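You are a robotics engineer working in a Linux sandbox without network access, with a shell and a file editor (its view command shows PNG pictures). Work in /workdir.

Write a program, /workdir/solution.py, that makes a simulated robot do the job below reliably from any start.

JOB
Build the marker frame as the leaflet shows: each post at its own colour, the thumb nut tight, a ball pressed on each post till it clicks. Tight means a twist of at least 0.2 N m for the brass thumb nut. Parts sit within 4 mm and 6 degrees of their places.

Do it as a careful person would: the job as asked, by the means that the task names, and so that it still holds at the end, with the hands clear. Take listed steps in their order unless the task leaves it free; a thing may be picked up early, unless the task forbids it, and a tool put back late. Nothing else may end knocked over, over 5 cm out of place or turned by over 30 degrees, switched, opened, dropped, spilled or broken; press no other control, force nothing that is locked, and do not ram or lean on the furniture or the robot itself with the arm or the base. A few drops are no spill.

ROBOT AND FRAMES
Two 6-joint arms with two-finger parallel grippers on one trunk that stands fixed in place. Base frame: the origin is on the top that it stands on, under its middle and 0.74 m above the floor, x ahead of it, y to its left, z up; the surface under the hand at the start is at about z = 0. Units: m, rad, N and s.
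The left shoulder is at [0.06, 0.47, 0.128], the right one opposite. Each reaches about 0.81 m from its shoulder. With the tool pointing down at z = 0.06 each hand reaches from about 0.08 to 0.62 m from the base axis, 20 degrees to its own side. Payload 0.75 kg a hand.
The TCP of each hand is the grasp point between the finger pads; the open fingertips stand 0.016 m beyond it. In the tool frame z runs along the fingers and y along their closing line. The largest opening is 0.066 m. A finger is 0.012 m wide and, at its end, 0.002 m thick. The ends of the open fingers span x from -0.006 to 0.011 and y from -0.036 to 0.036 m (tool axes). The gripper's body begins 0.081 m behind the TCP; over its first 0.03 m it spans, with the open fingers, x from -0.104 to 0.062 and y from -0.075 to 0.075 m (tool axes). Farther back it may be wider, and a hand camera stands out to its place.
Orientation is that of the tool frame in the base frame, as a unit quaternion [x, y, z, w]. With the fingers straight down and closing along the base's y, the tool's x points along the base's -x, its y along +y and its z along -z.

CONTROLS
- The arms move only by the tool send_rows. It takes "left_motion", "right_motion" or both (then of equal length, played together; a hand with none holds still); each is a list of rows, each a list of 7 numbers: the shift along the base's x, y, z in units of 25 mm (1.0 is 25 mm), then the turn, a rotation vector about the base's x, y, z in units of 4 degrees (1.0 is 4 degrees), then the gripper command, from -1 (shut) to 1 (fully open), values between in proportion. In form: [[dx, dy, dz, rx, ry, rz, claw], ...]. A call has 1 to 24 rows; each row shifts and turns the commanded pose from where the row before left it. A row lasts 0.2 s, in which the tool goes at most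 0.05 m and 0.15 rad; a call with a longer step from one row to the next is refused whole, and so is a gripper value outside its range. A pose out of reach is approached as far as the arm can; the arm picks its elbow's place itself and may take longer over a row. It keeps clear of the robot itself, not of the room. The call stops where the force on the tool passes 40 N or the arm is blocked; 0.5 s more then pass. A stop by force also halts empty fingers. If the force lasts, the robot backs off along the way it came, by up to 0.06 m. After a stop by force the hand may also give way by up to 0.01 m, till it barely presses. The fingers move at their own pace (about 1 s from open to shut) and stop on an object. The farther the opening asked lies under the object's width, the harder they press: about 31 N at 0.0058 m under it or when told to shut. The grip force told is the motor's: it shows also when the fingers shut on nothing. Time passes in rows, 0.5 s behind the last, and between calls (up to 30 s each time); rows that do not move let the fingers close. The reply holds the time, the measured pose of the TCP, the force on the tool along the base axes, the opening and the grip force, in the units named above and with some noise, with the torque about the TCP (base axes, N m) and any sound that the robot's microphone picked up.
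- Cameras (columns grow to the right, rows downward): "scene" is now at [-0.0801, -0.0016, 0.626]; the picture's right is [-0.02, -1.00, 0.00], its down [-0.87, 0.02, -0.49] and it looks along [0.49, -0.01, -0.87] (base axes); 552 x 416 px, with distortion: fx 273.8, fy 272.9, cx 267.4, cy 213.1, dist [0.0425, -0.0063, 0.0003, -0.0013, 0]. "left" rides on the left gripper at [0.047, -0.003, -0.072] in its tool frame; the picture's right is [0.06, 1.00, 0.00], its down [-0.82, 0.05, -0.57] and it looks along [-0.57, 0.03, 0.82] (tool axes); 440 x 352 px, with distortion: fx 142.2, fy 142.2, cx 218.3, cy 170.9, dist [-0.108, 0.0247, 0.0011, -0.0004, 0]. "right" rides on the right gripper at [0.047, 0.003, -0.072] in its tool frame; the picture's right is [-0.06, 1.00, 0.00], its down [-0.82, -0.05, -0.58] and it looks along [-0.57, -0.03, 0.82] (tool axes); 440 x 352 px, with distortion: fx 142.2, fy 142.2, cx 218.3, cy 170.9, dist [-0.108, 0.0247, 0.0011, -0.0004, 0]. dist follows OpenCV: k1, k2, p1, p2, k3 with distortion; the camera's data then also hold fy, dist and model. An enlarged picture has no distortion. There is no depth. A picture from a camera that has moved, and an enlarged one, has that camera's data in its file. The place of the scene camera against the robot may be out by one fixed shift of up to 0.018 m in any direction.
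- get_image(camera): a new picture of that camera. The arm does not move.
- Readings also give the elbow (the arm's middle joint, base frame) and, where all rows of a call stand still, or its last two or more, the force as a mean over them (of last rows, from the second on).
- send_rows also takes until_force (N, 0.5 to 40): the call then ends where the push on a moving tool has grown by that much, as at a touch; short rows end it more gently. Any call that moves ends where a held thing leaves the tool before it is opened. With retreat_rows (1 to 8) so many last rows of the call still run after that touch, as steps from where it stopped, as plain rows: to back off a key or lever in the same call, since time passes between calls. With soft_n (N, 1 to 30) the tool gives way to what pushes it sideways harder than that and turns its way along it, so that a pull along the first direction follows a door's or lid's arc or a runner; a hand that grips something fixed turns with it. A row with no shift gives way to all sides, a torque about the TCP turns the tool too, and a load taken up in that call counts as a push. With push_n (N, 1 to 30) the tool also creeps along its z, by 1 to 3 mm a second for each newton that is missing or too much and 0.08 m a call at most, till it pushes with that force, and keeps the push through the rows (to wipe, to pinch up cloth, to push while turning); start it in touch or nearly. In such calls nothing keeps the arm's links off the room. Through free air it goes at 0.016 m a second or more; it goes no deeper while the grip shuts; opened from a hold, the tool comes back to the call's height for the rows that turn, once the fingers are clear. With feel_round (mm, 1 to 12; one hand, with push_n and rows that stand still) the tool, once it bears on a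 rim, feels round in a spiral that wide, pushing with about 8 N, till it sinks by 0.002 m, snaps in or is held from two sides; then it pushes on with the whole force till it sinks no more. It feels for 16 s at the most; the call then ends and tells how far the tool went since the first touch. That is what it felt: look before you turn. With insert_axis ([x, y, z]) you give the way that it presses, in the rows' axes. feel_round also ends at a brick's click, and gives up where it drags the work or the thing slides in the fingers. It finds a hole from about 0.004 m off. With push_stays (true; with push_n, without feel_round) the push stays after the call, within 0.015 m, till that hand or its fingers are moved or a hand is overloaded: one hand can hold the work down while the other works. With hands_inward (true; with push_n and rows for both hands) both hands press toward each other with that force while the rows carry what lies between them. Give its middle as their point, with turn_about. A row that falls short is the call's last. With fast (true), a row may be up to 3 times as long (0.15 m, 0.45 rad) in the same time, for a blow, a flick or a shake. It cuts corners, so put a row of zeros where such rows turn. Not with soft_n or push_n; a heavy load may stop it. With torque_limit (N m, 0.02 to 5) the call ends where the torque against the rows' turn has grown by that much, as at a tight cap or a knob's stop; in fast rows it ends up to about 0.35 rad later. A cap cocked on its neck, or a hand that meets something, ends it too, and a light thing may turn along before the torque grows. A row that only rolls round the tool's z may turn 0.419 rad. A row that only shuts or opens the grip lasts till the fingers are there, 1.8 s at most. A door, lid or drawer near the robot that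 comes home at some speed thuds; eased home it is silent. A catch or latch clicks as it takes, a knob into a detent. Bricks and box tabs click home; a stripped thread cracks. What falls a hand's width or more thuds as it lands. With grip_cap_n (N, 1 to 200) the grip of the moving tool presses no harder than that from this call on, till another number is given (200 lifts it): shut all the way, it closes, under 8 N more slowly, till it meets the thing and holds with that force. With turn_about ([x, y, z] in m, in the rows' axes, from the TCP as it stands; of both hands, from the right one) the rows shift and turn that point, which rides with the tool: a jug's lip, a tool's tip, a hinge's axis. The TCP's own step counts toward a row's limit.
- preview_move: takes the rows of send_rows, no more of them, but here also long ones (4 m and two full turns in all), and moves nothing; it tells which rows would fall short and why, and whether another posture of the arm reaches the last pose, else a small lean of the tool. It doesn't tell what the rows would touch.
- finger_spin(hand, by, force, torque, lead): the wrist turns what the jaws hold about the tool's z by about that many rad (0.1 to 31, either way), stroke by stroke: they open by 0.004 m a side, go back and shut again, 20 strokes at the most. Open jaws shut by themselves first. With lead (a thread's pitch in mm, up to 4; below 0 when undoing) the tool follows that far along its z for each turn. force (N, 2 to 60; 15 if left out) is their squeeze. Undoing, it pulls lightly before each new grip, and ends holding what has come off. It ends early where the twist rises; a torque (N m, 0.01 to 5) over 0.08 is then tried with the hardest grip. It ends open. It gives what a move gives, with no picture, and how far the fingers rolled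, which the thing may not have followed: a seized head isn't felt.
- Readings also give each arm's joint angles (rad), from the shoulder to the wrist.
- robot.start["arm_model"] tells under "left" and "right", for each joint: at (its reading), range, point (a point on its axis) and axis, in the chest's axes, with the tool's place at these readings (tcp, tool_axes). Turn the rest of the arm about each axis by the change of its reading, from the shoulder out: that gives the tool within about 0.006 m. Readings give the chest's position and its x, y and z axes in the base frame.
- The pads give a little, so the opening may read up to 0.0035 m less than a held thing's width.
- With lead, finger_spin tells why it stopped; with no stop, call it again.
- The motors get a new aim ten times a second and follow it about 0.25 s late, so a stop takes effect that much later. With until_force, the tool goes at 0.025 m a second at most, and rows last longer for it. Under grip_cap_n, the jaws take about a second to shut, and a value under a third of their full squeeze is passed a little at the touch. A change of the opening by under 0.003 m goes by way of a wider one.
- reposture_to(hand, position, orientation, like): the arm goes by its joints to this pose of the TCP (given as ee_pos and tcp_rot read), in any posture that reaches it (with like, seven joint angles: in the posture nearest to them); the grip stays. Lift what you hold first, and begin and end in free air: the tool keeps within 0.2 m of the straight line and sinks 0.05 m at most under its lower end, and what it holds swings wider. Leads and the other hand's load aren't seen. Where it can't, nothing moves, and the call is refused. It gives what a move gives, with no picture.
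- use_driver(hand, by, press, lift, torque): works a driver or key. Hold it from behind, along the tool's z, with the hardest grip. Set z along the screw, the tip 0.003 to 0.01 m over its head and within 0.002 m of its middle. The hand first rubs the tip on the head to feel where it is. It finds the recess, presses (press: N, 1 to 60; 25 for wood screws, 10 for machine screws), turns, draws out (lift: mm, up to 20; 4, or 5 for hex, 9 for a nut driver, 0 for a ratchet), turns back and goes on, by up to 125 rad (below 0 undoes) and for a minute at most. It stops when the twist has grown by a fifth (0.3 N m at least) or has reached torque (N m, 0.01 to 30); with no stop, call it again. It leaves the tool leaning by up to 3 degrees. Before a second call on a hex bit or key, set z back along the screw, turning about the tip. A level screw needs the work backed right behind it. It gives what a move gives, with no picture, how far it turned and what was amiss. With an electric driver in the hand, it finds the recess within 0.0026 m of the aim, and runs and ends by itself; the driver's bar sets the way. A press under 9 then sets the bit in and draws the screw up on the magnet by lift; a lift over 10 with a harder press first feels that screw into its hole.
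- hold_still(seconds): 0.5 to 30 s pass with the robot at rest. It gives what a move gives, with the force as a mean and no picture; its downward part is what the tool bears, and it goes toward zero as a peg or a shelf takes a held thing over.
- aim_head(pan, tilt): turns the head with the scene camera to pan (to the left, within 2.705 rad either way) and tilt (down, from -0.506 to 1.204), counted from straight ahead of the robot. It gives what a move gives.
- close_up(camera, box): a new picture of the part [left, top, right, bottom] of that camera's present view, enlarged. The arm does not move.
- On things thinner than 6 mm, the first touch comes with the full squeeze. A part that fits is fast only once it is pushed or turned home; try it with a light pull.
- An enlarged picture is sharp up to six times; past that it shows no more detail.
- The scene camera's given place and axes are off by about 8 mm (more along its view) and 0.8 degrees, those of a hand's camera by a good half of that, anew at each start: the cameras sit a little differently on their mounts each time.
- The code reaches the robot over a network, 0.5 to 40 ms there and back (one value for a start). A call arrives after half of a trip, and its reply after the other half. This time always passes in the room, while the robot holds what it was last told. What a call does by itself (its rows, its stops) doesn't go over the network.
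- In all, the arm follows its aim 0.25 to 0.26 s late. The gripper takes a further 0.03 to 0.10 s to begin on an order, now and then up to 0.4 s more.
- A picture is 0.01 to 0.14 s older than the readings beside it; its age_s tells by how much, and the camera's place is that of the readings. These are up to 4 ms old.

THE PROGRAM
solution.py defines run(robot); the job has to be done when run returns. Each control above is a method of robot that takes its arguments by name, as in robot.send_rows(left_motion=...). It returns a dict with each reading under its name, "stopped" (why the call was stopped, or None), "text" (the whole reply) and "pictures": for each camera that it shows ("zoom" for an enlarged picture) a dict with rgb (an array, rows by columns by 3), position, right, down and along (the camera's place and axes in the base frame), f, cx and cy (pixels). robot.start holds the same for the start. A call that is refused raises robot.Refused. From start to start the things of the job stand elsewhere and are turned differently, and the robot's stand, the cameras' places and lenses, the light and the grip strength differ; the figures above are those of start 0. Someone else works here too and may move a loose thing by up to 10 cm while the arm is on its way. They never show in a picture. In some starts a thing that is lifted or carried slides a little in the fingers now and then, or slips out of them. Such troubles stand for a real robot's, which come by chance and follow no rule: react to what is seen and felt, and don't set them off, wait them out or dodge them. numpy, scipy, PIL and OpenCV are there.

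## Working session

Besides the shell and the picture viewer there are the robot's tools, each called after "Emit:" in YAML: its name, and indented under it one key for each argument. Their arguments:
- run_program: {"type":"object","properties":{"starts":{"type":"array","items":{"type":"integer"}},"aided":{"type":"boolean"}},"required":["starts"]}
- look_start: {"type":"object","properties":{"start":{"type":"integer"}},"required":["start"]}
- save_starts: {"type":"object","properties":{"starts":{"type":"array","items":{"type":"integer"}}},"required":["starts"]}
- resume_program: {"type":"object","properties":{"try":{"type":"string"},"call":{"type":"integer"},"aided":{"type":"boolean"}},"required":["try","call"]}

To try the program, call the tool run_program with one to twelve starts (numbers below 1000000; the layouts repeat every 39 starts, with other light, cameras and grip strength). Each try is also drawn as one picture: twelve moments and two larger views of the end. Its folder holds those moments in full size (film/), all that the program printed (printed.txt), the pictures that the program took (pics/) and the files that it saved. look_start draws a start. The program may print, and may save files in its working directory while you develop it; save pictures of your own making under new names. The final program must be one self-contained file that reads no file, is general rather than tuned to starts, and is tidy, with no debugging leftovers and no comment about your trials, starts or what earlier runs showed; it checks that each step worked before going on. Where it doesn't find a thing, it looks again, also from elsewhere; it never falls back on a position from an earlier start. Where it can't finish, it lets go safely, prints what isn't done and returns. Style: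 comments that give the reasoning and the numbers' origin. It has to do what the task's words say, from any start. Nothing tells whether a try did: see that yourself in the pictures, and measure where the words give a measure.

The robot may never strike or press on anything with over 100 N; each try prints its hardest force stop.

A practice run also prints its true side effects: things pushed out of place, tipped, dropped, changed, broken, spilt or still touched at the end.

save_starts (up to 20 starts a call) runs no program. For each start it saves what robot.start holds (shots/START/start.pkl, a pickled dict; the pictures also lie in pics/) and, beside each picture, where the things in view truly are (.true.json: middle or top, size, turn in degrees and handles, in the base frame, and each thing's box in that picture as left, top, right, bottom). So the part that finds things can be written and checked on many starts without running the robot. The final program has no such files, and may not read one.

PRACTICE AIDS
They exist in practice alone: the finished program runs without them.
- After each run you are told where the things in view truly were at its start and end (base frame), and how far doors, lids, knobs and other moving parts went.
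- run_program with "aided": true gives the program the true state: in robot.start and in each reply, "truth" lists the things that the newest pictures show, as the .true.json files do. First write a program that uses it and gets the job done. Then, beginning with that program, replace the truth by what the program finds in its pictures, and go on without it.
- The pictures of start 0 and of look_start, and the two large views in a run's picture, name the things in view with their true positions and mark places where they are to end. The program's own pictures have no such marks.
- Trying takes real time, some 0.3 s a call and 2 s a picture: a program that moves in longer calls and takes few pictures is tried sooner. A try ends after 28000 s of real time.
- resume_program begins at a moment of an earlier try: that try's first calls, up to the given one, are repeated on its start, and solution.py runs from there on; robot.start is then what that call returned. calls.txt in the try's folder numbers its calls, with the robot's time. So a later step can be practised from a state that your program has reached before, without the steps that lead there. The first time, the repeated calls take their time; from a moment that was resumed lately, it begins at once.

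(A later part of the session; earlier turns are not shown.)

```bash
cd /workdir && wc -l src/*.py dev/*.py && ls runs | tail -20
```

```text
   282 src/a_geometry.py
   103 src/b_models.py
   245 src/c_vision.py
   163 src/d_arm.py
   284 src/e_planning.py
    61 src/f_calibration.py
   261 src/g_survey.py
   358 src/h_job.py
     4 src/z_main.py
    32 dev/ba0.py
    10 dev/c1.py
    11 dev/c2.py
     5 dev/ed.py
    12 dev/f1.py
    55 dev/f2.py
     5 dev/geo.py
    66 dev/hook.py
    20 dev/k1.py
    18 dev/k2.py
    21 dev/k3.py
    14 dev/k4.py
    19 dev/k5.py
    16 dev/k6.py
    18 dev/kin.py
    11 dev/l2.py
    15 dev/lay.py
    73 dev/lib.py
    19 dev/m1.py
    15 dev/mont.py
    17 dev/p3.py
    13 dev/p4.py
    48 dev/pl1.py
    26 dev/pl2.py
    13 dev/s1.py
    15 dev/s2.py
     8 dev/s3.py
     9 dev/s4.py
     9 dev/s5.py
     6 dev/st.py
    41 dev/sz.py
    34 dev/t1.py
   102 dev/t2.py
    20 dev/t3.py
   108 dev/t4.py
    24 dev/t_common.py
     6 dev/tail_cal.py
    10 dev/tail_run.py
    16 dev/v1.py
  2741 total
010_start2
011_start0
012_start30
012_start7
013_start12
013_start14
013_start19
013_start2
013_start21
013_start24
013_start26
013_start30
013_start32
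013_start33
013_start6
013_start9
014_start0
014_start2
014_start24
014_start9
```

```bash
cd /workdir && cat src/h_job.py src/z_main.py
```

```text
# -------------------------------------------------------------------- the job

HOVER = 20 * MM  # the height from which a hand takes its first close look
STROKE = 2.7  # the wrist rolls between this angle either way, 0.4 rad short of its limits
TRIES = 8  # for each step


class Job:
    def __init__(self, robot):
        self.arms = [Arm(robot, side) for side in ("left", "right")]
        self.head, self.pan = Head(robot), robot.start["head pan, tilt"][0]
        self.table = Table(robot_body([arm.shoulder for arm in self.arms]))
        self.steps = leaflet()
        self.calibrated = self.tight = False
        self.shots = {arm: [finger_shot(arm)] for arm in self.arms}
        self.failed = []  # tool poses of grasps that went wrong

    # Getting one's bearings.

    def park(self):
        relief = self.table.relief()
        for arm in self.arms:
            park(arm, relief)

    def face_plate(self, pans):
        """Turns the head till it sees the plate, and returns the plate's pose in its camera."""
        for pan in pans:
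            self.head.aim(pan)
            view = self.head.look()
            site = Survey(view).by_marks(self.table.site(), [], 30, doubts(4, 12, 2, 2))
            if site:
                self.head.gains = self.head.gains * white_balance(view, site)
                return inv(view.frame) @ site.frame
        raise Setback("the plate is not to be seen")

    def calibrate(self):
        """Brings both arms and all three cameras into one frame, with the plate as the gauge."""
        table, camera = self.table, None
        seen = self.face_plate([self.pan, self.pan + 0.6, self.pan - 0.6])
        camera = self.head.camera
        table.plate = guess = flat(camera.frame @ seen)
        camera.frame = table.plate @ inv(seen)
        table.loose = []
        table.update(self.head.look())
        relief, sightings, mounts = table.relief(), [], {}
        for arm in self.arms:
            arm.offsets, arm.mount = np.zeros(6), arm.told_mount
            mounts[arm] = arm.mount
            for tool in viewpoints(arm, table.plate[:3, 3] + 30 * MM * EZ):
                travel(arm, tool, relief)
                if sighting := self.sight_plate(arm):
                    sightings.append(sighting)
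                    table.plate, _ = calibrate(sightings, mounts, guess)
                self.shots[arm].append(finger_shot(arm))
            park(arm, relief)
            mounts[arm] = find_mount(arm, self.shots[arm] + [finger_shot(arm)])
        table.plate, misses = calibrate(sightings, mounts, guess) if sightings else (guess, [])
        agreed = [sighting[0] for sighting, miss in zip(sightings, misses) if miss < 3 * MM]
        camera.frame, table.loose = table.plate @ inv(seen), []
        unmoved = Fit([self.head.look()], table.site(), doubts(0.3, 0.3, 0.1, 0.1)).support > 0.5
        if not unmoved or min(map(agreed.count, self.arms)) < 3:
            raise Setback("the cameras disagree on where the plate is")
        self.calibrated = True

    def sight_plate(self, arm):
        """A sighting for calibrate(); the arm may yet be off by several degrees."""
        site = self.table.site()
        views = arm.look(site.bounds(20))
        guesses = [site.at(nudged(site.frame, doubts(0, depth, 0, spin)))
                   for depth in (0, -20, 20) for spin in (0, -4, 4)]
        fit = locate(views, guesses, 56, 4, doubts(4, 12, 3, 3))
        fit = Fit(views, fit.thing, doubts(4, 8, 3, 3))
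        if fit.support < 0.55:
            return None
        arm.gains = arm.gains * white_balance(views[0], fit.thing) ** 0.5
        return arm, arm.joints, inv(views[0].frame) @ fit.thing.frame

    def survey(self):
        """Looks the table over. A part that has left its seat has to be put there again."""
        table, view = self.table, self.head.look()
        table.update(view)
        for step in list(table.built):
            spare = (sum(thing.kind == step.kind for thing in table.loose)
                     - sum(other.kind == step.kind for other in self.remaining()))
            if spare > 0 and Fit([view], table.seated(step), doubts(1, 1, 1, 1),
                                 [table.site(but=step)]).support < 0.3:
                table.built.remove(step)

    def search(self, kind):
        """Looks from above with the hands' cameras, for what the head cannot see."""
        table, relief = self.table, self.table.relief()
        for arm in self.arms:
            for reach, turn in itertools.product((0.28, 0.42), (0.2, -0.35, -0.8, -1.1)):
                waist = turn * np.sign(arm.shoulder[1])
                spot = arm.shoulder * [1, 1, 0] + reach * heading(waist)
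                tool = pointing_down(spot + 0.24 * EZ, waist, -30 * DEG)  # the camera looks down
                if strain(arm, tool) + relief.crowding(apply(tool, hand_cloud(WIDE))) < np.inf:
                    arm.jaws = WIDE
                    travel(arm, tool, relief)
                    table.discover(Survey(*arm.look(spot + CUBE * [0.15, 0.15, 0])))
                    if any(thing.kind == kind for thing in table.loose):
                        return park(arm, relief)
            park(arm, relief)
        raise Setback(f"no {kind} is to be found")

    # Handling a part.

    def plan(self, step):
        table = self.table
        if not any(thing.kind == step.kind for thing in table.loose):
            self.search(step.kind)
        planners = {thing: Planner(self.arms, table.relief(but=thing), self.failed)
                    for thing in table.loose if thing.kind == step.kind}
        best = NO_MOVE
        for stops in range(4):
            if best.cost > (REGRASP + 4) * stops:
                for thing, planner in planners.items():
                    best = cheapest([best, planner.route(thing, table.seated(step).frame, stops, best.cost)])
        if not best.arm:
            raise Setback(f"no {step.kind} lies so that a hand can bring it to its place")
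        return best

    def take(self, move):
        arm, thing, table = move.arm, move.thing, self.table
        width, others = GRIPS[thing.kind].width * MM, table.things(but=thing)
        grasp = thing.frame @ inv(move.held.frame)
        arm.jaws = width + JAW_ROOM
        depth = thing.top - apply(grasp, hand_cloud(arm.jaws))[:, 2].min()
        self.failed.append(grasp)
        travel(arm, shifted(grasp, EZ * (depth + HOVER)), table.relief())

        table.loose.remove(thing)
        under = apply(thing.frame, thing.solids[0].centre) * [1, 1, 0] + thing.corners[:, 2].min() * EZ
        guesses = [thing] + [other.resting(under) for other in rests(thing.kind)] * (thing.kind != "bar")
        views = arm.look(thing.bounds(18))
        fit = locate(views, guesses[:1] if thing.kind in POST_LENGTHS and not tilt(thing.frame) > 1 else guesses,
                     14, 2, doubts(3, 5, 3, 3), others, favour=UPRIGHT)
        if fit.support < least_support(thing):
            raise Setback(f"the {thing.kind} is not where it was seen")
        table.loose.append(fit.thing)
        if norm(swing(thing.axis, fit.thing.axis)) > 12 * DEG or norm(fit.thing.place - thing.place) > 10 * MM:
            self.failed.pop()
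            raise Setback(f"the {thing.kind} lies otherwise than it seemed from afar")

        def grasp():
            return thing.toward(fit.thing.frame).frame @ inv(move.held.frame)
        arm.home_in(shifted(grasp(), EZ * max(depth - 30 * MM, 8 * MM)), 1.5)
        fit = Fit(arm.look(fit.thing.bounds(12)) + views, fit.thing, doubts(2, 2, 2, 2), others)
        if fit.support < least_support(thing):
            raise Setback(f"the {thing.kind} has moved")
        arm.home_in(grasp(), 1)
        held = fit.thing.at(inv(arm.tool) @ fit.thing.frame)
        arm.grip(0)
        table.loose.pop()
        if abs(arm.width + 1.5 * MM - width) > 3.5 * MM:  # the pads give by up to 3.5 mm
            raise Setback(f"the fingers shut to {arm.width / MM:.0f} mm, which is not the {thing.kind}")
        arm.held = centred(held)
        arm.glide(shifted(arm.tool, EZ * 28 * MM), pace=6)
        self.check_hold(arm, arm.look(arm.load.bounds(10)), 0)
        self.failed.pop()

    def check_hold(self, arm, views, caution):
        """Sees whether the part has slid between the pads, or swung about them.

        Edges behind it can pass for its own, so a change counts only if it
        fits better by the share `caution`.
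        """
        tool, load = arm.tool, arm.load
        guesses = [load.at(turned(load.frame, tool[:3, 1] * angle * DEG, apply(tool, PAD)))
                   for angle in sorted(range(-30, 31, 5), key=abs)]
        same = Fit(views, load, doubts(0.1, 0.1, 0.2, 0.2))
        fit = locate(views, guesses, 7.5, 1.5, doubts(1, 1, 3, 2), axes=tool[:3, ::2].T, favour=0.05)
        if fit.support > 0.5 and fit.merit > same.merit + caution * same.count:
            arm.held = load.at(inv(tool) @ fit.thing.frame)
        elif same.support < 0.35:
            raise Setback(f"the {load.kind} is not to be made out in the fingers")

    def release(self, arm):
        arm.held = None
        arm.grip(arm.width + JAW_ROOM)
        arm.glide(raised(arm, arm.tool, arm.tool[2, 3] + 25 * MM), pace=6)

    def set_down(self, arm, rest):
        """Leaves the held part on the table, turned as `rest` has it."""
        def tool():
            return arm.load.toward(rest).frame @ inv(arm.held.frame)
        travel(arm, shifted(rest, EZ * HOVER) @ inv(arm.held.frame), self.table.relief())
        self.check_hold(arm, arm.look(arm.load.bounds(10)), 0.1)
        sunk = min(apply(tool(), hand_cloud(arm.width))[:, 2].min() - MM, 0)
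        arm.home_in(shifted(tool(), EZ * (0.5 * MM - sunk)), 1.2, pace=4)
        self.table.loose.append(settled(arm.load))
        self.release(arm)

    def put_aside(self, arm):
        """Sets down a part that is held badly, to take it up anew."""
        relief = self.table.relief()
        spots = Planner([arm], relief, []).spots
        angles = (*steady_tilts(arm.held.kind), np.pi / DEG - tilt(arm.held.frame) / DEG)
        for angle in angles:
            move = cheapest((setting_down(Move(0, arm, None, arm.held), angle, spot, relief)
                             for spot in spots), NO_MOVE)
            if move.cost < np.inf:
                return self.set_down(arm, move.rest)
        raise Setback(f"there is no room to set the {arm.held.kind} down")

    # Building.

    def sight_seat(self, arm, step, caution=0.25):
        """Measures the plate, and the held part, from where the hand is now."""
        table, site = self.table, self.table.site(but=step)
        mouth = table.seated(step).place + EZ * step.depth
        held = [arm.load] if arm.held else []
        wide, close = arm.look(site.bounds(), np.vstack([mouth + CUBE * 22 * MM, *(t.bounds(5) for t in held)]))
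        if held:
            self.check_hold(arm, [close], caution)
            held = [arm.load]
        fit = locate([wide, close], [site], 6, 2, doubts(2, 2, 1, 1), held or [table.seated(step)])
        if fit.support < 0.45:
            raise Setback("the plate is not where it was seen")
        table.plate = fit.thing.frame
        return close

    def seat(self, arm, step):
        table, relief = self.table, self.table.relief()

        def tool(height):
            goal = arm.load.toward(table.seated(step).frame).frame
            return goal @ pose(EZ * height) @ inv(arm.held.frame)

        def proud():
            return (arm.load.place - table.seated(step).place)[2]

        _, goal = placement(arm, arm.held, table.seated(step).frame, relief)
        travel(arm, shifted(goal, EZ * (step.depth + HOVER)) @ inv(arm.held.frame), relief)
        for attempt in range(3):
            self.sight_seat(arm, step, 0 if attempt else 0.2)
            arm.home_in(tool(step.depth + 4 * MM), 1.5)
            self.sight_seat(arm, step)
            arm.home_in(tool(step.depth + 2 * MM), 0.8)
            arm.heard = ""
            arm.glide(tool(step.depth - 3 * MM), pace=2)
            if self.drive_home(arm, step, tool, proud):
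                break
            arm.glide(tool(step.depth + 12 * MM), pace=5)
        else:
            raise Setback(f"the {step.kind} does not go in")
        self.release(arm)
        self.confirm(arm, step, 7 if step.kind == "nut" else 2)
        table.built.append(step)

    def drive_home(self, arm, step, tool, proud):
        if step.kind == "nut":
            # It slides down the stud's tip to the thread, 6 mm over the bar, and is started there.
            arm.glide(tool(4 * MM), pace=2)
            arm.roll(-STROKE)
            arm.roll(STROKE, torque_limit=0.12)
            return proud() < 8 * MM
        arm.press(8, rows=10)
        if proud() > min(step.depth / 2, 4 * MM) and "snap" not in arm.heard:
            arm.press(9, feel_round=4)
        for force in (14, 20):
            if step.kind == "ball" and "snap" not in arm.heard and proud() < 4 * MM:
                arm.press(force)
        home = "snap" in arm.heard if step.kind == "ball" else proud() < 2 * MM
        arm.press(1, rows=10)  # lets the arm's springs relax, or it would drop on opening
        return home

    def confirm(self, arm, step, slack):
        """Checks that the part stands in its seat, at most `slack` mm too high."""
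        table = self.table
        view = self.sight_seat(arm, step)
        seated = table.seated(step)
        fit = locate([view], [seated], step.depth / MM, 1, doubts(1, 1.5, 2, 1),
                     [table.site(but=step)], axes=[EZ])
        off = (fit.thing.place - seated.place) / MM
        if fit.support < 0.4 or norm(off[:2]) > 3 or off[2] > slack or tilt(fit.thing.frame) > 6 * DEG:
            table.loose.append(fit.thing)
            raise Setback(f"the {step.kind} does not sit right")

    def tighten(self, step):
        """Runs the nut down stroke by stroke with the wrist, then twists it home."""
        table, opening = self.table, (GRIPS["nut"].width + 10) * MM

        def pinch(arm, roll):
            place = apply(table.seated(step).frame, EZ * 10 * MM + PAD * EZ)
            joints = arm.inverse(standing(place, table.plate[:3, 2]) @ pointing_down((0, 0, 0), 0))
            return arm.forward(np.r_[joints[:5], roll + arm.offsets[5]])

        arm = min(self.arms, key=lambda arm: strain(arm, pinch(arm, 0)))
        arm.jaws = opening
        travel(arm, shifted(pinch(arm, 0), EZ * 35 * MM), table.relief())
        self.sight_seat(arm, step)
        arm.home_in(pinch(arm, 0), 1.5)
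        for _ in range(12):  # the thread is 6 turns long, and a stroke 0.86 of one
            arm.roll(-STROKE)
            arm.home_in(pinch(arm, -STROKE), 1)
            arm.grip(0)
            if arm.width < 20 * MM:
                raise Setback("the fingers miss the nut")
            stopped = arm.roll(STROKE, torque_limit=0.12)
            arm.grip(opening)
            if stopped:
                break
        arm.roll(0)
        arm.home_in(pinch(arm, 0), 1)
        arm.grip(0)
        stopped = arm.roll(1.2, pace=0.05, torque_limit=0.35)
        self.release(arm)
        if "torque" not in str(stopped):
            raise Setback("the nut does not come tight")
        self.confirm(arm, step, 1.5)
        self.tight = True

    def remaining(self):
        return [step for step in self.steps if not any(step is done for done in self.table.built)]

    def advance(self, setbacks):
        """Does the next thing that there is to do."""
        nut = next((step for step in self.table.built if step.kind == "nut"), None)
        if nut and not self.tight:
            return self.tighten(nut)
        step = self.remaining()[0]
        arm = next((arm for arm in self.arms if arm.held), None)
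        if arm and (setbacks % 2 == 0 or arm.held.kind != step.kind):
            return self.put_aside(arm)
        if not arm:
            move = self.plan(step)
            self.take(move)
            if move.rest is not None:
                return self.set_down(move.arm, move.rest)
            arm = move.arm
        seat = self.table.seated(step).frame
        if awkwardness(arm.held) + placement(arm, arm.held, seat, self.table.relief())[0] == np.inf:
            return self.put_aside(arm)
        return self.seat(arm, step)

    def build(self):
        setbacks = collections.Counter()
        for _ in range(120):
            stage = self.calibrated, len(self.table.built), self.tight
            try:
                for arm in self.arms:
                    if not arm.held and arm.jaws < arm.width - 2 * MM:
                        self.release(arm)
                self.park()
                if not self.calibrated:
                    self.calibrate()
                self.survey()
                if not self.remaining() or setbacks[stage] >= TRIES:
                    break
                self.advance(setbacks[stage])
            except Setback as why:
                print(f"Setback: {why}")
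                setbacks[stage] += 1
                if setbacks[stage] > TRIES:
                    break


def run(robot):
    job = Job(robot)
    job.build()
    print("Not done:", [step.name for step in job.remaining()])
```

```bash
cd /workdir && cat src/a_geometry.py src/b_models.py
```

```text
import collections
import copy
import functools
import itertools

import cv2
import numpy as np
from scipy.optimize import least_squares
from scipy.spatial.transform import Rotation

MM = 0.001
DEG = np.pi / 180
EX, EY, EZ = np.eye(3)
CUBE = np.array(list(itertools.product((-1, 1), repeat=3)))


# ---------------------------------------------------------------- rigid poses

def rot(vector):
    return cv2.Rodrigues(np.asarray(vector, float))[0]


def rotvec(matrix):
    return Rotation.from_matrix(matrix[:3, :3]).as_rotvec()


def pose(place=(0, 0, 0), turn=None):
    out = np.eye(4)
    out[:3, 3] = place
    if turn is not None:
        out[:3, :3] = turn
    return out


def inv(frame):
    return pose(-frame[:3, 3] @ frame[:3, :3], frame[:3, :3].T)


def apply(frame, points):
    return np.asarray(points) @ frame[:3, :3].T + frame[:3, 3]


def norm(vectors):
    return np.sqrt(np.sum(np.square(vectors), axis=-1))


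def unit(vectors):
    return vectors / np.maximum(norm(vectors), 1e-12)[..., None]


def shifted(frame, by):
    return pose(frame[:3, 3] + by, frame[:3, :3])


def nudged(frame, step):
    """The frame shifted by step[:3] and turned about its own origin by step[3:]."""
    return pose(frame[:3, 3] + step[:3], rot(step[3:]) @ frame[:3, :3])


def gap(frame, goal):
    """The step with which nudged() takes frame to goal."""
    return np.r_[goal[:3, 3] - frame[:3, 3], rotvec(goal[:3, :3] @ frame[:3, :3].T)]


def turned(frame, vector, about):
    turn = rot(vector)
    return pose(about - turn @ about, turn) @ frame


def swing(start, end):
    """The rotation vector of the shortest turn from one direction to another."""
    axis = np.cross(start, end)
    if norm(axis) < 1e-9:
        return np.zeros(3) if start @ end > 0 else np.pi * unit(np.cross(start, [0.6, 0.8, 0]))
    return unit(axis) * np.arctan2(norm(axis), start @ end)


def standing(place, axis=EZ):
    return pose(place, rot(swing(EZ, axis)))


def tilt(frame):
    return np.arccos(np.clip(frame[2, 2], -1, 1))


def flat(frame):
    """The frame laid on the table."""
    return pose(frame[:3, 3] * [1, 1, 0], rot(swing(frame[:3, 2], EZ)) @ frame[:3, :3])


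def heading(angle):
    return np.array([np.cos(angle), np.sin(angle), 0.0])


def pointing_down(place, yaw, lean=0.0):
    """A tool pose with the fingers down; a positive lean lowers the camera's side."""
    return pose(place, rot(EZ * yaw) @ np.diag([-1.0, 1.0, -1.0]) @ rot(-EY * lean))


# --------------------------------------------------------------------- solids
# Things are modelled as a few solids each. A solid has corners that span it, and
# tells where rays hit it (what hides what, and how high it is) and its edges as
# seen from an eye: points, tangents and the direction that leads off it.

def circle(centre, radius, step, across=(EX, EY)):
    count = int(np.clip(2 * np.pi * radius / step, 8, 90))
    angle = np.arange(count)[:, None] * 2 * np.pi / count
    out = np.cos(angle) * across[0] + np.sin(angle) * across[1]
    along = np.cos(angle) * across[1] - np.sin(angle) * across[0]
    return np.hstack([centre + radius * out, along, out])


def line(start, end, out, step):
    count = int(np.clip(norm(end - start) / step, 1, 30))
    share = (np.arange(count)[:, None] + 0.5) / count
    rest = np.tile(np.r_[unit(end - start), out], (count, 1))
    return np.hstack([start + share * (end - start), rest])


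class Cylinder:
    """Upright in its thing's frame, sizes in mm. `traced` names the edges to fit."""

    def __init__(self, colour, radius, low, high, at=(0, 0), traced="outline", bore=0.0):
        self.colour, self.traced = colour, traced
        self.radius, self.bore, self.half = radius * MM, bore * MM, (high - low) / 2 * MM
        self.centre = np.array([*at, (low + high) / 2]) * MM
        rim = circle(self.centre, self.radius, 0.39 * self.radius)[:, :3]
        self.corners = np.vstack([rim + self.half * EZ, rim - self.half * EZ])

    def hit(self, eye, rays):
        eye = eye - self.centre
        a = np.maximum(rays[:, 0] ** 2 + rays[:, 1] ** 2, 1e-12)
        b = rays[:, :2] @ eye[:2]
        square = b * b - a * (eye[:2] @ eye[:2] - self.radius ** 2)
        root = np.sqrt(np.maximum(square, 0))
        caps = (np.array([[-self.half], [self.half]]) - eye[2]) / (rays[:, 2] + 1e-12)
        near = np.maximum((-b - root) / a, caps.min(0))
        far = np.minimum((-b + root) / a, caps.max(0))
        return np.where((square > 0) & (near <= far) & (far > 0), near, np.inf)

    def edges(self, eye, step):
        eye = eye - self.centre
        for sign in (1, -1):
            middle = self.centre + sign * self.half * EZ
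            facing = sign * eye[2] > self.half
            if facing and self.bore:
                yield "hole", circle(middle, self.bore, step)
            rim = circle(middle, self.radius, step)
            # A rim is outline where just one of the cap and the wall faces the eye.
            wall = rim[:, 6:8] @ eye[:2] > self.radius
            shown = {"outline": wall != facing, "wall": wall, "cap": np.full(len(rim), facing)}
            yield self.colour, rim[shown[self.traced]]
        away = norm(eye[:2])
        if self.traced != "cap" and away > self.radius * 1.05:
            for sign in (1, -1):
                out = heading(np.arctan2(eye[1], eye[0]) + sign * np.arccos(self.radius / away))
                middle, half = self.centre + out * self.radius, self.half * EZ
                yield self.colour, line(middle - half, middle + half, out, step * norm(eye) / away)


class Sphere:
    def __init__(self, colour, radius):
        self.colour, self.traced = colour, "outline"
        self.radius, self.centre = radius * MM, np.zeros(3)
        self.corners = self.radius * unit(np.array(list(itertools.product(range(-2, 3), repeat=3))))

    def hit(self, eye, rays):
        b = rays @ eye
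        square = b * b - (eye @ eye - self.radius ** 2)
        return np.where((square > 0) & (b < 0), -b - np.sqrt(np.abs(square)), np.inf)

    def edges(self, eye, step):
        share = min((self.radius / norm(eye)) ** 2, 0.99)
        first = unit(np.cross(eye, [0.6, 0.8, 0.01]))
        across = first, np.cross(unit(eye), first)
        yield self.colour, circle(eye * share, self.radius * np.sqrt(1 - share), step, across)


class Prism:
    """The convex solid between two polygons with matching corners, in mm."""

    def __init__(self, colour, base, cap, traced="outline"):
        self.colour, self.traced = colour, traced
        self.corners = np.array([*base, *cap], float) * MM
        self.centre = self.corners.mean(0)
        n = len(base)
        faces = [list(range(n, 2 * n)), list(range(n))]
        faces += [[i, (i + 1) % n, n + (i + 1) % n, n + i] for i in range(n)]
        middles = np.array([self.corners[face].mean(0) for face in faces])
        normals = np.array([np.linalg.svd(self.corners[face] - middle)[2][2]
                            for face, middle in zip(faces, middles)])
        self.normals = normals * np.sign(np.sum(normals * (middles - self.centre), 1))[:, None]
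        self.offsets = np.sum(self.normals * middles, 1)
        self.seams = [(i, j, *sorted(set(faces[i]) & set(faces[j])))
                      for i, j in itertools.combinations(range(n + 2), 2)
                      if len(set(faces[i]) & set(faces[j])) == 2]

    def hit(self, eye, rays):
        slope = rays @ self.normals.T + 1e-12
        reach = (self.offsets - self.normals @ eye) / slope
        near = np.where(slope < 0, reach, -np.inf).max(1)
        far = np.where(slope > 0, reach, np.inf).min(1)
        return np.where((near <= far) & (far > 0), near, np.inf)

    def edges(self, eye, step):
        facing = self.normals @ eye > self.offsets
        for i, j, a, b in self.seams:
            if (i == 0 and facing[0]) if self.traced == "cap" else facing[i] != facing[j]:
                seen, other = (i, j) if facing[i] else (j, i)
                out = unit(np.cross(self.corners[b] - self.corners[a], self.normals[seen]))
                out *= np.sign(out @ self.normals[other])
                yield self.colour, line(self.corners[a], self.corners[b], out, step)


def slab(colour, outline, low, high, traced="outline"):
    return Prism(colour, [(*p, low) for p in outline], [(*p, high) for p in outline], traced)


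def box(colour, x, y, z, traced="outline"):
    return slab(colour, [(x[0], y[0]), (x[1], y[0]), (x[1], y[1]), (x[0], y[1])], *z, traced)


class Offset:
    """A solid set off from its thing's origin, as a part is on the plate."""

    def __init__(self, solid, by):
        self.solid, self.by, self.colour, self.traced = solid, by, solid.colour, solid.traced
        self.centre, self.corners = solid.centre + by, solid.corners + by

    def hit(self, eye, rays):
        return self.solid.hit(eye - self.by, rays)

    def edges(self, eye, step):
        for colour, edge in self.solid.edges(eye - self.by, step):
            yield colour, edge + np.r_[self.by, np.zeros(6)]


class Thing:
    def __init__(self, kind, solids, frame):
        self.kind, self.solids, self.frame = kind, solids, frame

    @property
    def place(self):
        return self.frame[:3, 3]

    @property
    def axis(self):
        return self.frame[:3, 2]

    def at(self, frame):
        return Thing(self.kind, self.solids, frame)

    def toward(self, frame):
        """The part at another pose. All but the bar are round, and keep their spin."""
        if self.kind != "bar":
            frame = pose(frame[:3, 3], rot(swing(self.axis, frame[:3, 2])) @ self.frame[:3, :3])
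        return self.at(frame)

    @property
    def corners(self):
        return apply(self.frame, np.vstack([solid.corners for solid in self.solids]))

    @property
    def top(self):
        return self.corners[:, 2].max()

    def resting(self, spot):
        """The thing as it is turned, with its main solid over a spot and its underside at it."""
        middle = apply(self.frame, self.solids[0].centre)
        return self.at(shifted(self.frame, spot - np.r_[middle[:2], self.corners[:, 2].min()]))

    def bounds(self, margin=0):
        """The corners of its bounding box, grown by `margin` mm."""
        corners = np.vstack([solid.corners for solid in self.solids])
        corners = np.where(CUBE < 0, corners.min(0), corners.max(0))
        return apply(self.frame, corners + CUBE * margin * MM)

    def hit(self, eye, rays):
        eye, rays = apply(inv(self.frame), eye), rays @ self.frame[:3, :3]
        return np.min([solid.hit(eye, rays) for solid in self.solids], axis=0)


# ------------------------------------------------------------------ the parts
# Sizes in mm, measured by fitting these same models to close-ups. Each part's
# z is up in the finished frame. The plate's x points away from its arrow.

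PLATE_TOP, SOCKET_DEPTH, HEAD_TOP, BAR_THICKNESS, STUD_TOP = 14, 18, 84, 12, 109
PLATE_SOCKETS = [("red", (-75, 48)), ("blue", (0, 48)), ("yellow", (75, -48)),
                 ("blue", (-75, -48)), (None, (75, 48)), (None, (0, -48))]
BAR_SOCKETS = [("yellow", (-58.2, 0)), ("red", (95.8, 0))]
RING_AT = (62, 0)
POST_LENGTHS = {"yellow": 45, "blue": 65, "red": 85}  # up to the shoulder under the pin
PIN_LENGTH, BALL_RADIUS, STEM_END = 7, 12.5, 17.5

SOLIDS = {
    "plate": [
        box("dark", (-95, 95), (-68, 68), (3.9, 13)),  # on feet; its edges are rounded
        *(Cylinder("light", 10.37, 13, PLATE_TOP + SOCKET_DEPTH, at, "cap")
          for _, at in PLATE_SOCKETS),
        *(Cylinder(paint, 17.5, 13, 14.35, at, "cap") for paint, at in PLATE_SOCKETS if paint),
        slab("light", [(-82.65, 0), (-39.8, -20.35), (-39.8, 20.35)], 13, 14.6, "cap"),
        Cylinder("light", 15.5, 13, 18.7, RING_AT, "cap"),
        box("light", (-10, 10), (-10, 10), (13, 78), None),
        box("light", (-21.75, 35.9), (-11.9, 11.9), (77, HEAD_TOP - 0.25), "cap"),
        box("light", (-5, 5), (-5, 5), (HEAD_TOP, HEAD_TOP + 10), None),
        Cylinder("light", 3, HEAD_TOP, STUD_TOP, traced=None)],
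    "bar": [
        box("dark", (-71, 108.4), (-11.9, 11.9), (0, BAR_THICKNESS)),
        box("hole", (-5.75, 5.75), (-5.75, 5.75), (6, BAR_THICKNESS + 0.05), "cap"),
        *(Cylinder(paint, 10.3, BAR_THICKNESS, BAR_THICKNESS + SOCKET_DEPTH, at)
          for paint, at in BAR_SOCKETS)],
    "level": [Cylinder("green", 11.9, 0.5, 17.5), Cylinder("light", 3, 17, 18.1, traced="cap")],
    "nut": [Cylinder("brass", 13, 4, 14, bore=3.4), Cylinder("shiny", 7.9, 0, 4, traced="wall", bore=3.4)],
    "ball": [Sphere("grey", BALL_RADIUS), Cylinder("black", 7, -STEM_END, -10.4)],
    **{paint: [Cylinder(paint, 5, 0, length),
               Cylinder("shiny", 2.5, length, length + PIN_LENGTH)]
       for paint, length in POST_LENGTHS.items()},
}


def part(kind, frame):
    return Thing(kind, SOLIDS[kind], frame)


def fingers(opening):
    """Both fingers in the tool's frame: a tapering tip on a thick shank."""
    solids, half = [], opening / 2 / MM
    for side in (1, -1):
        def section(x, y, z):
            return [(x[i], side * (half + y[j]), z) for i, j in ((0, 0), (1, 0), (1, 1), (0, 1))]
        waist = section((-13.35, 14.46), (3.17, 16.46), -16)
        solids += [Prism("dark", section((-1.72, 8.32), (-0.08, 1.5), 16), waist),
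                   Prism("dark", waist, section((-26, 26), (3.17, 22), -50), None)]
    return Thing("fingers", solids, pose())


def robot_body(shoulders):
    """The head's mast, which leans back, and the arms' bases."""
    square = np.array([(26, 26, 80), (-26, 26, 80), (-26, -26, 80), (26, -26, 80)])
    mast = [Cylinder("light", 52, 0, 30), box("dark", (-36, 36), (-36, 36), (30, 80)),
            Prism("dark", square, square + (-90, 0, 320))]
    base = [Cylinder("dark", 112, 0, 20), Cylinder("dark", 65, 20, 150)]
    return [Thing("mast", mast, pose()),
            *(Thing("base", base, pose(shoulder * [1, 1, 0])) for shoulder in shoulders)]


# The tilts, in degrees, at which a loose part can rest. A ball stays put at any
# tilt from where its stem touches the table.
RESTS = {"level": (0, 90, 180), "nut": (0, 90, 180), "ball": (0, 72, 100, 125, 150, 180),
         "bar": (0,), **{paint: (0, 90) for paint in POST_LENGTHS}}
RACK_TOP, RACK_HOLES, TRAY_TOP = 18, 14, 10

# A part's width across the jaws and the spots in its frame at which it may be
# pinched (mm), and the hand's lean that gives the camera the best sight of it.
Grip = collections.namedtuple("Grip", "width spots lean")
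GRIPS = {"level": Grip(24, [(0, 0, 14), (0, 0, 9)], 10),
         "ball": Grip(25, [(0, 0, 0)], 20),
         "nut": Grip(26, [(0, 0, 9), (0, 0, 6)], 0),
         "bar": Grip(24, [(19, 0, 8)], 5),  # at its centre of weight
         **{paint: Grip(10, [(0, 0, 32)], 10) for paint in POST_LENGTHS}}

Step = collections.namedtuple("Step", "name kind seat depth")


def leaflet():
    """The steps in the leaflet's order: the part, its seat on the plate, and how deep it goes in."""
    def step(name, kind, at, height, depth):
        return Step(name, kind, np.array([*at, height]) * MM, depth * MM)

    def posts_and_balls(where, sockets, floor):
        names = [f"{paint} post at ({x:.0f}, {y:.0f}) mm on the {where}" for paint, (x, y) in sockets]
        for name, (paint, at) in zip(names, sockets):
            yield step(name, paint, at, floor, SOCKET_DEPTH)
        for name, (paint, at) in zip(names, sockets):
            yield step("ball on the " + name, "ball", at,
                       floor + POST_LENGTHS[paint] + STEM_END, PIN_LENGTH)

    bar_top = HEAD_TOP + BAR_THICKNESS
    return [step("bubble level", "level", RING_AT, PLATE_TOP, 4.7),
            *posts_and_balls("plate", PLATE_SOCKETS[:4], PLATE_TOP),
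            step("cross bar", "bar", (0, 0), HEAD_TOP, STUD_TOP - HEAD_TOP),
            step("thumb nut", "nut", (0, 0), bar_top, STUD_TOP - bar_top),
            *posts_and_balls("bar", BAR_SOCKETS[::-1], bar_top)]
```

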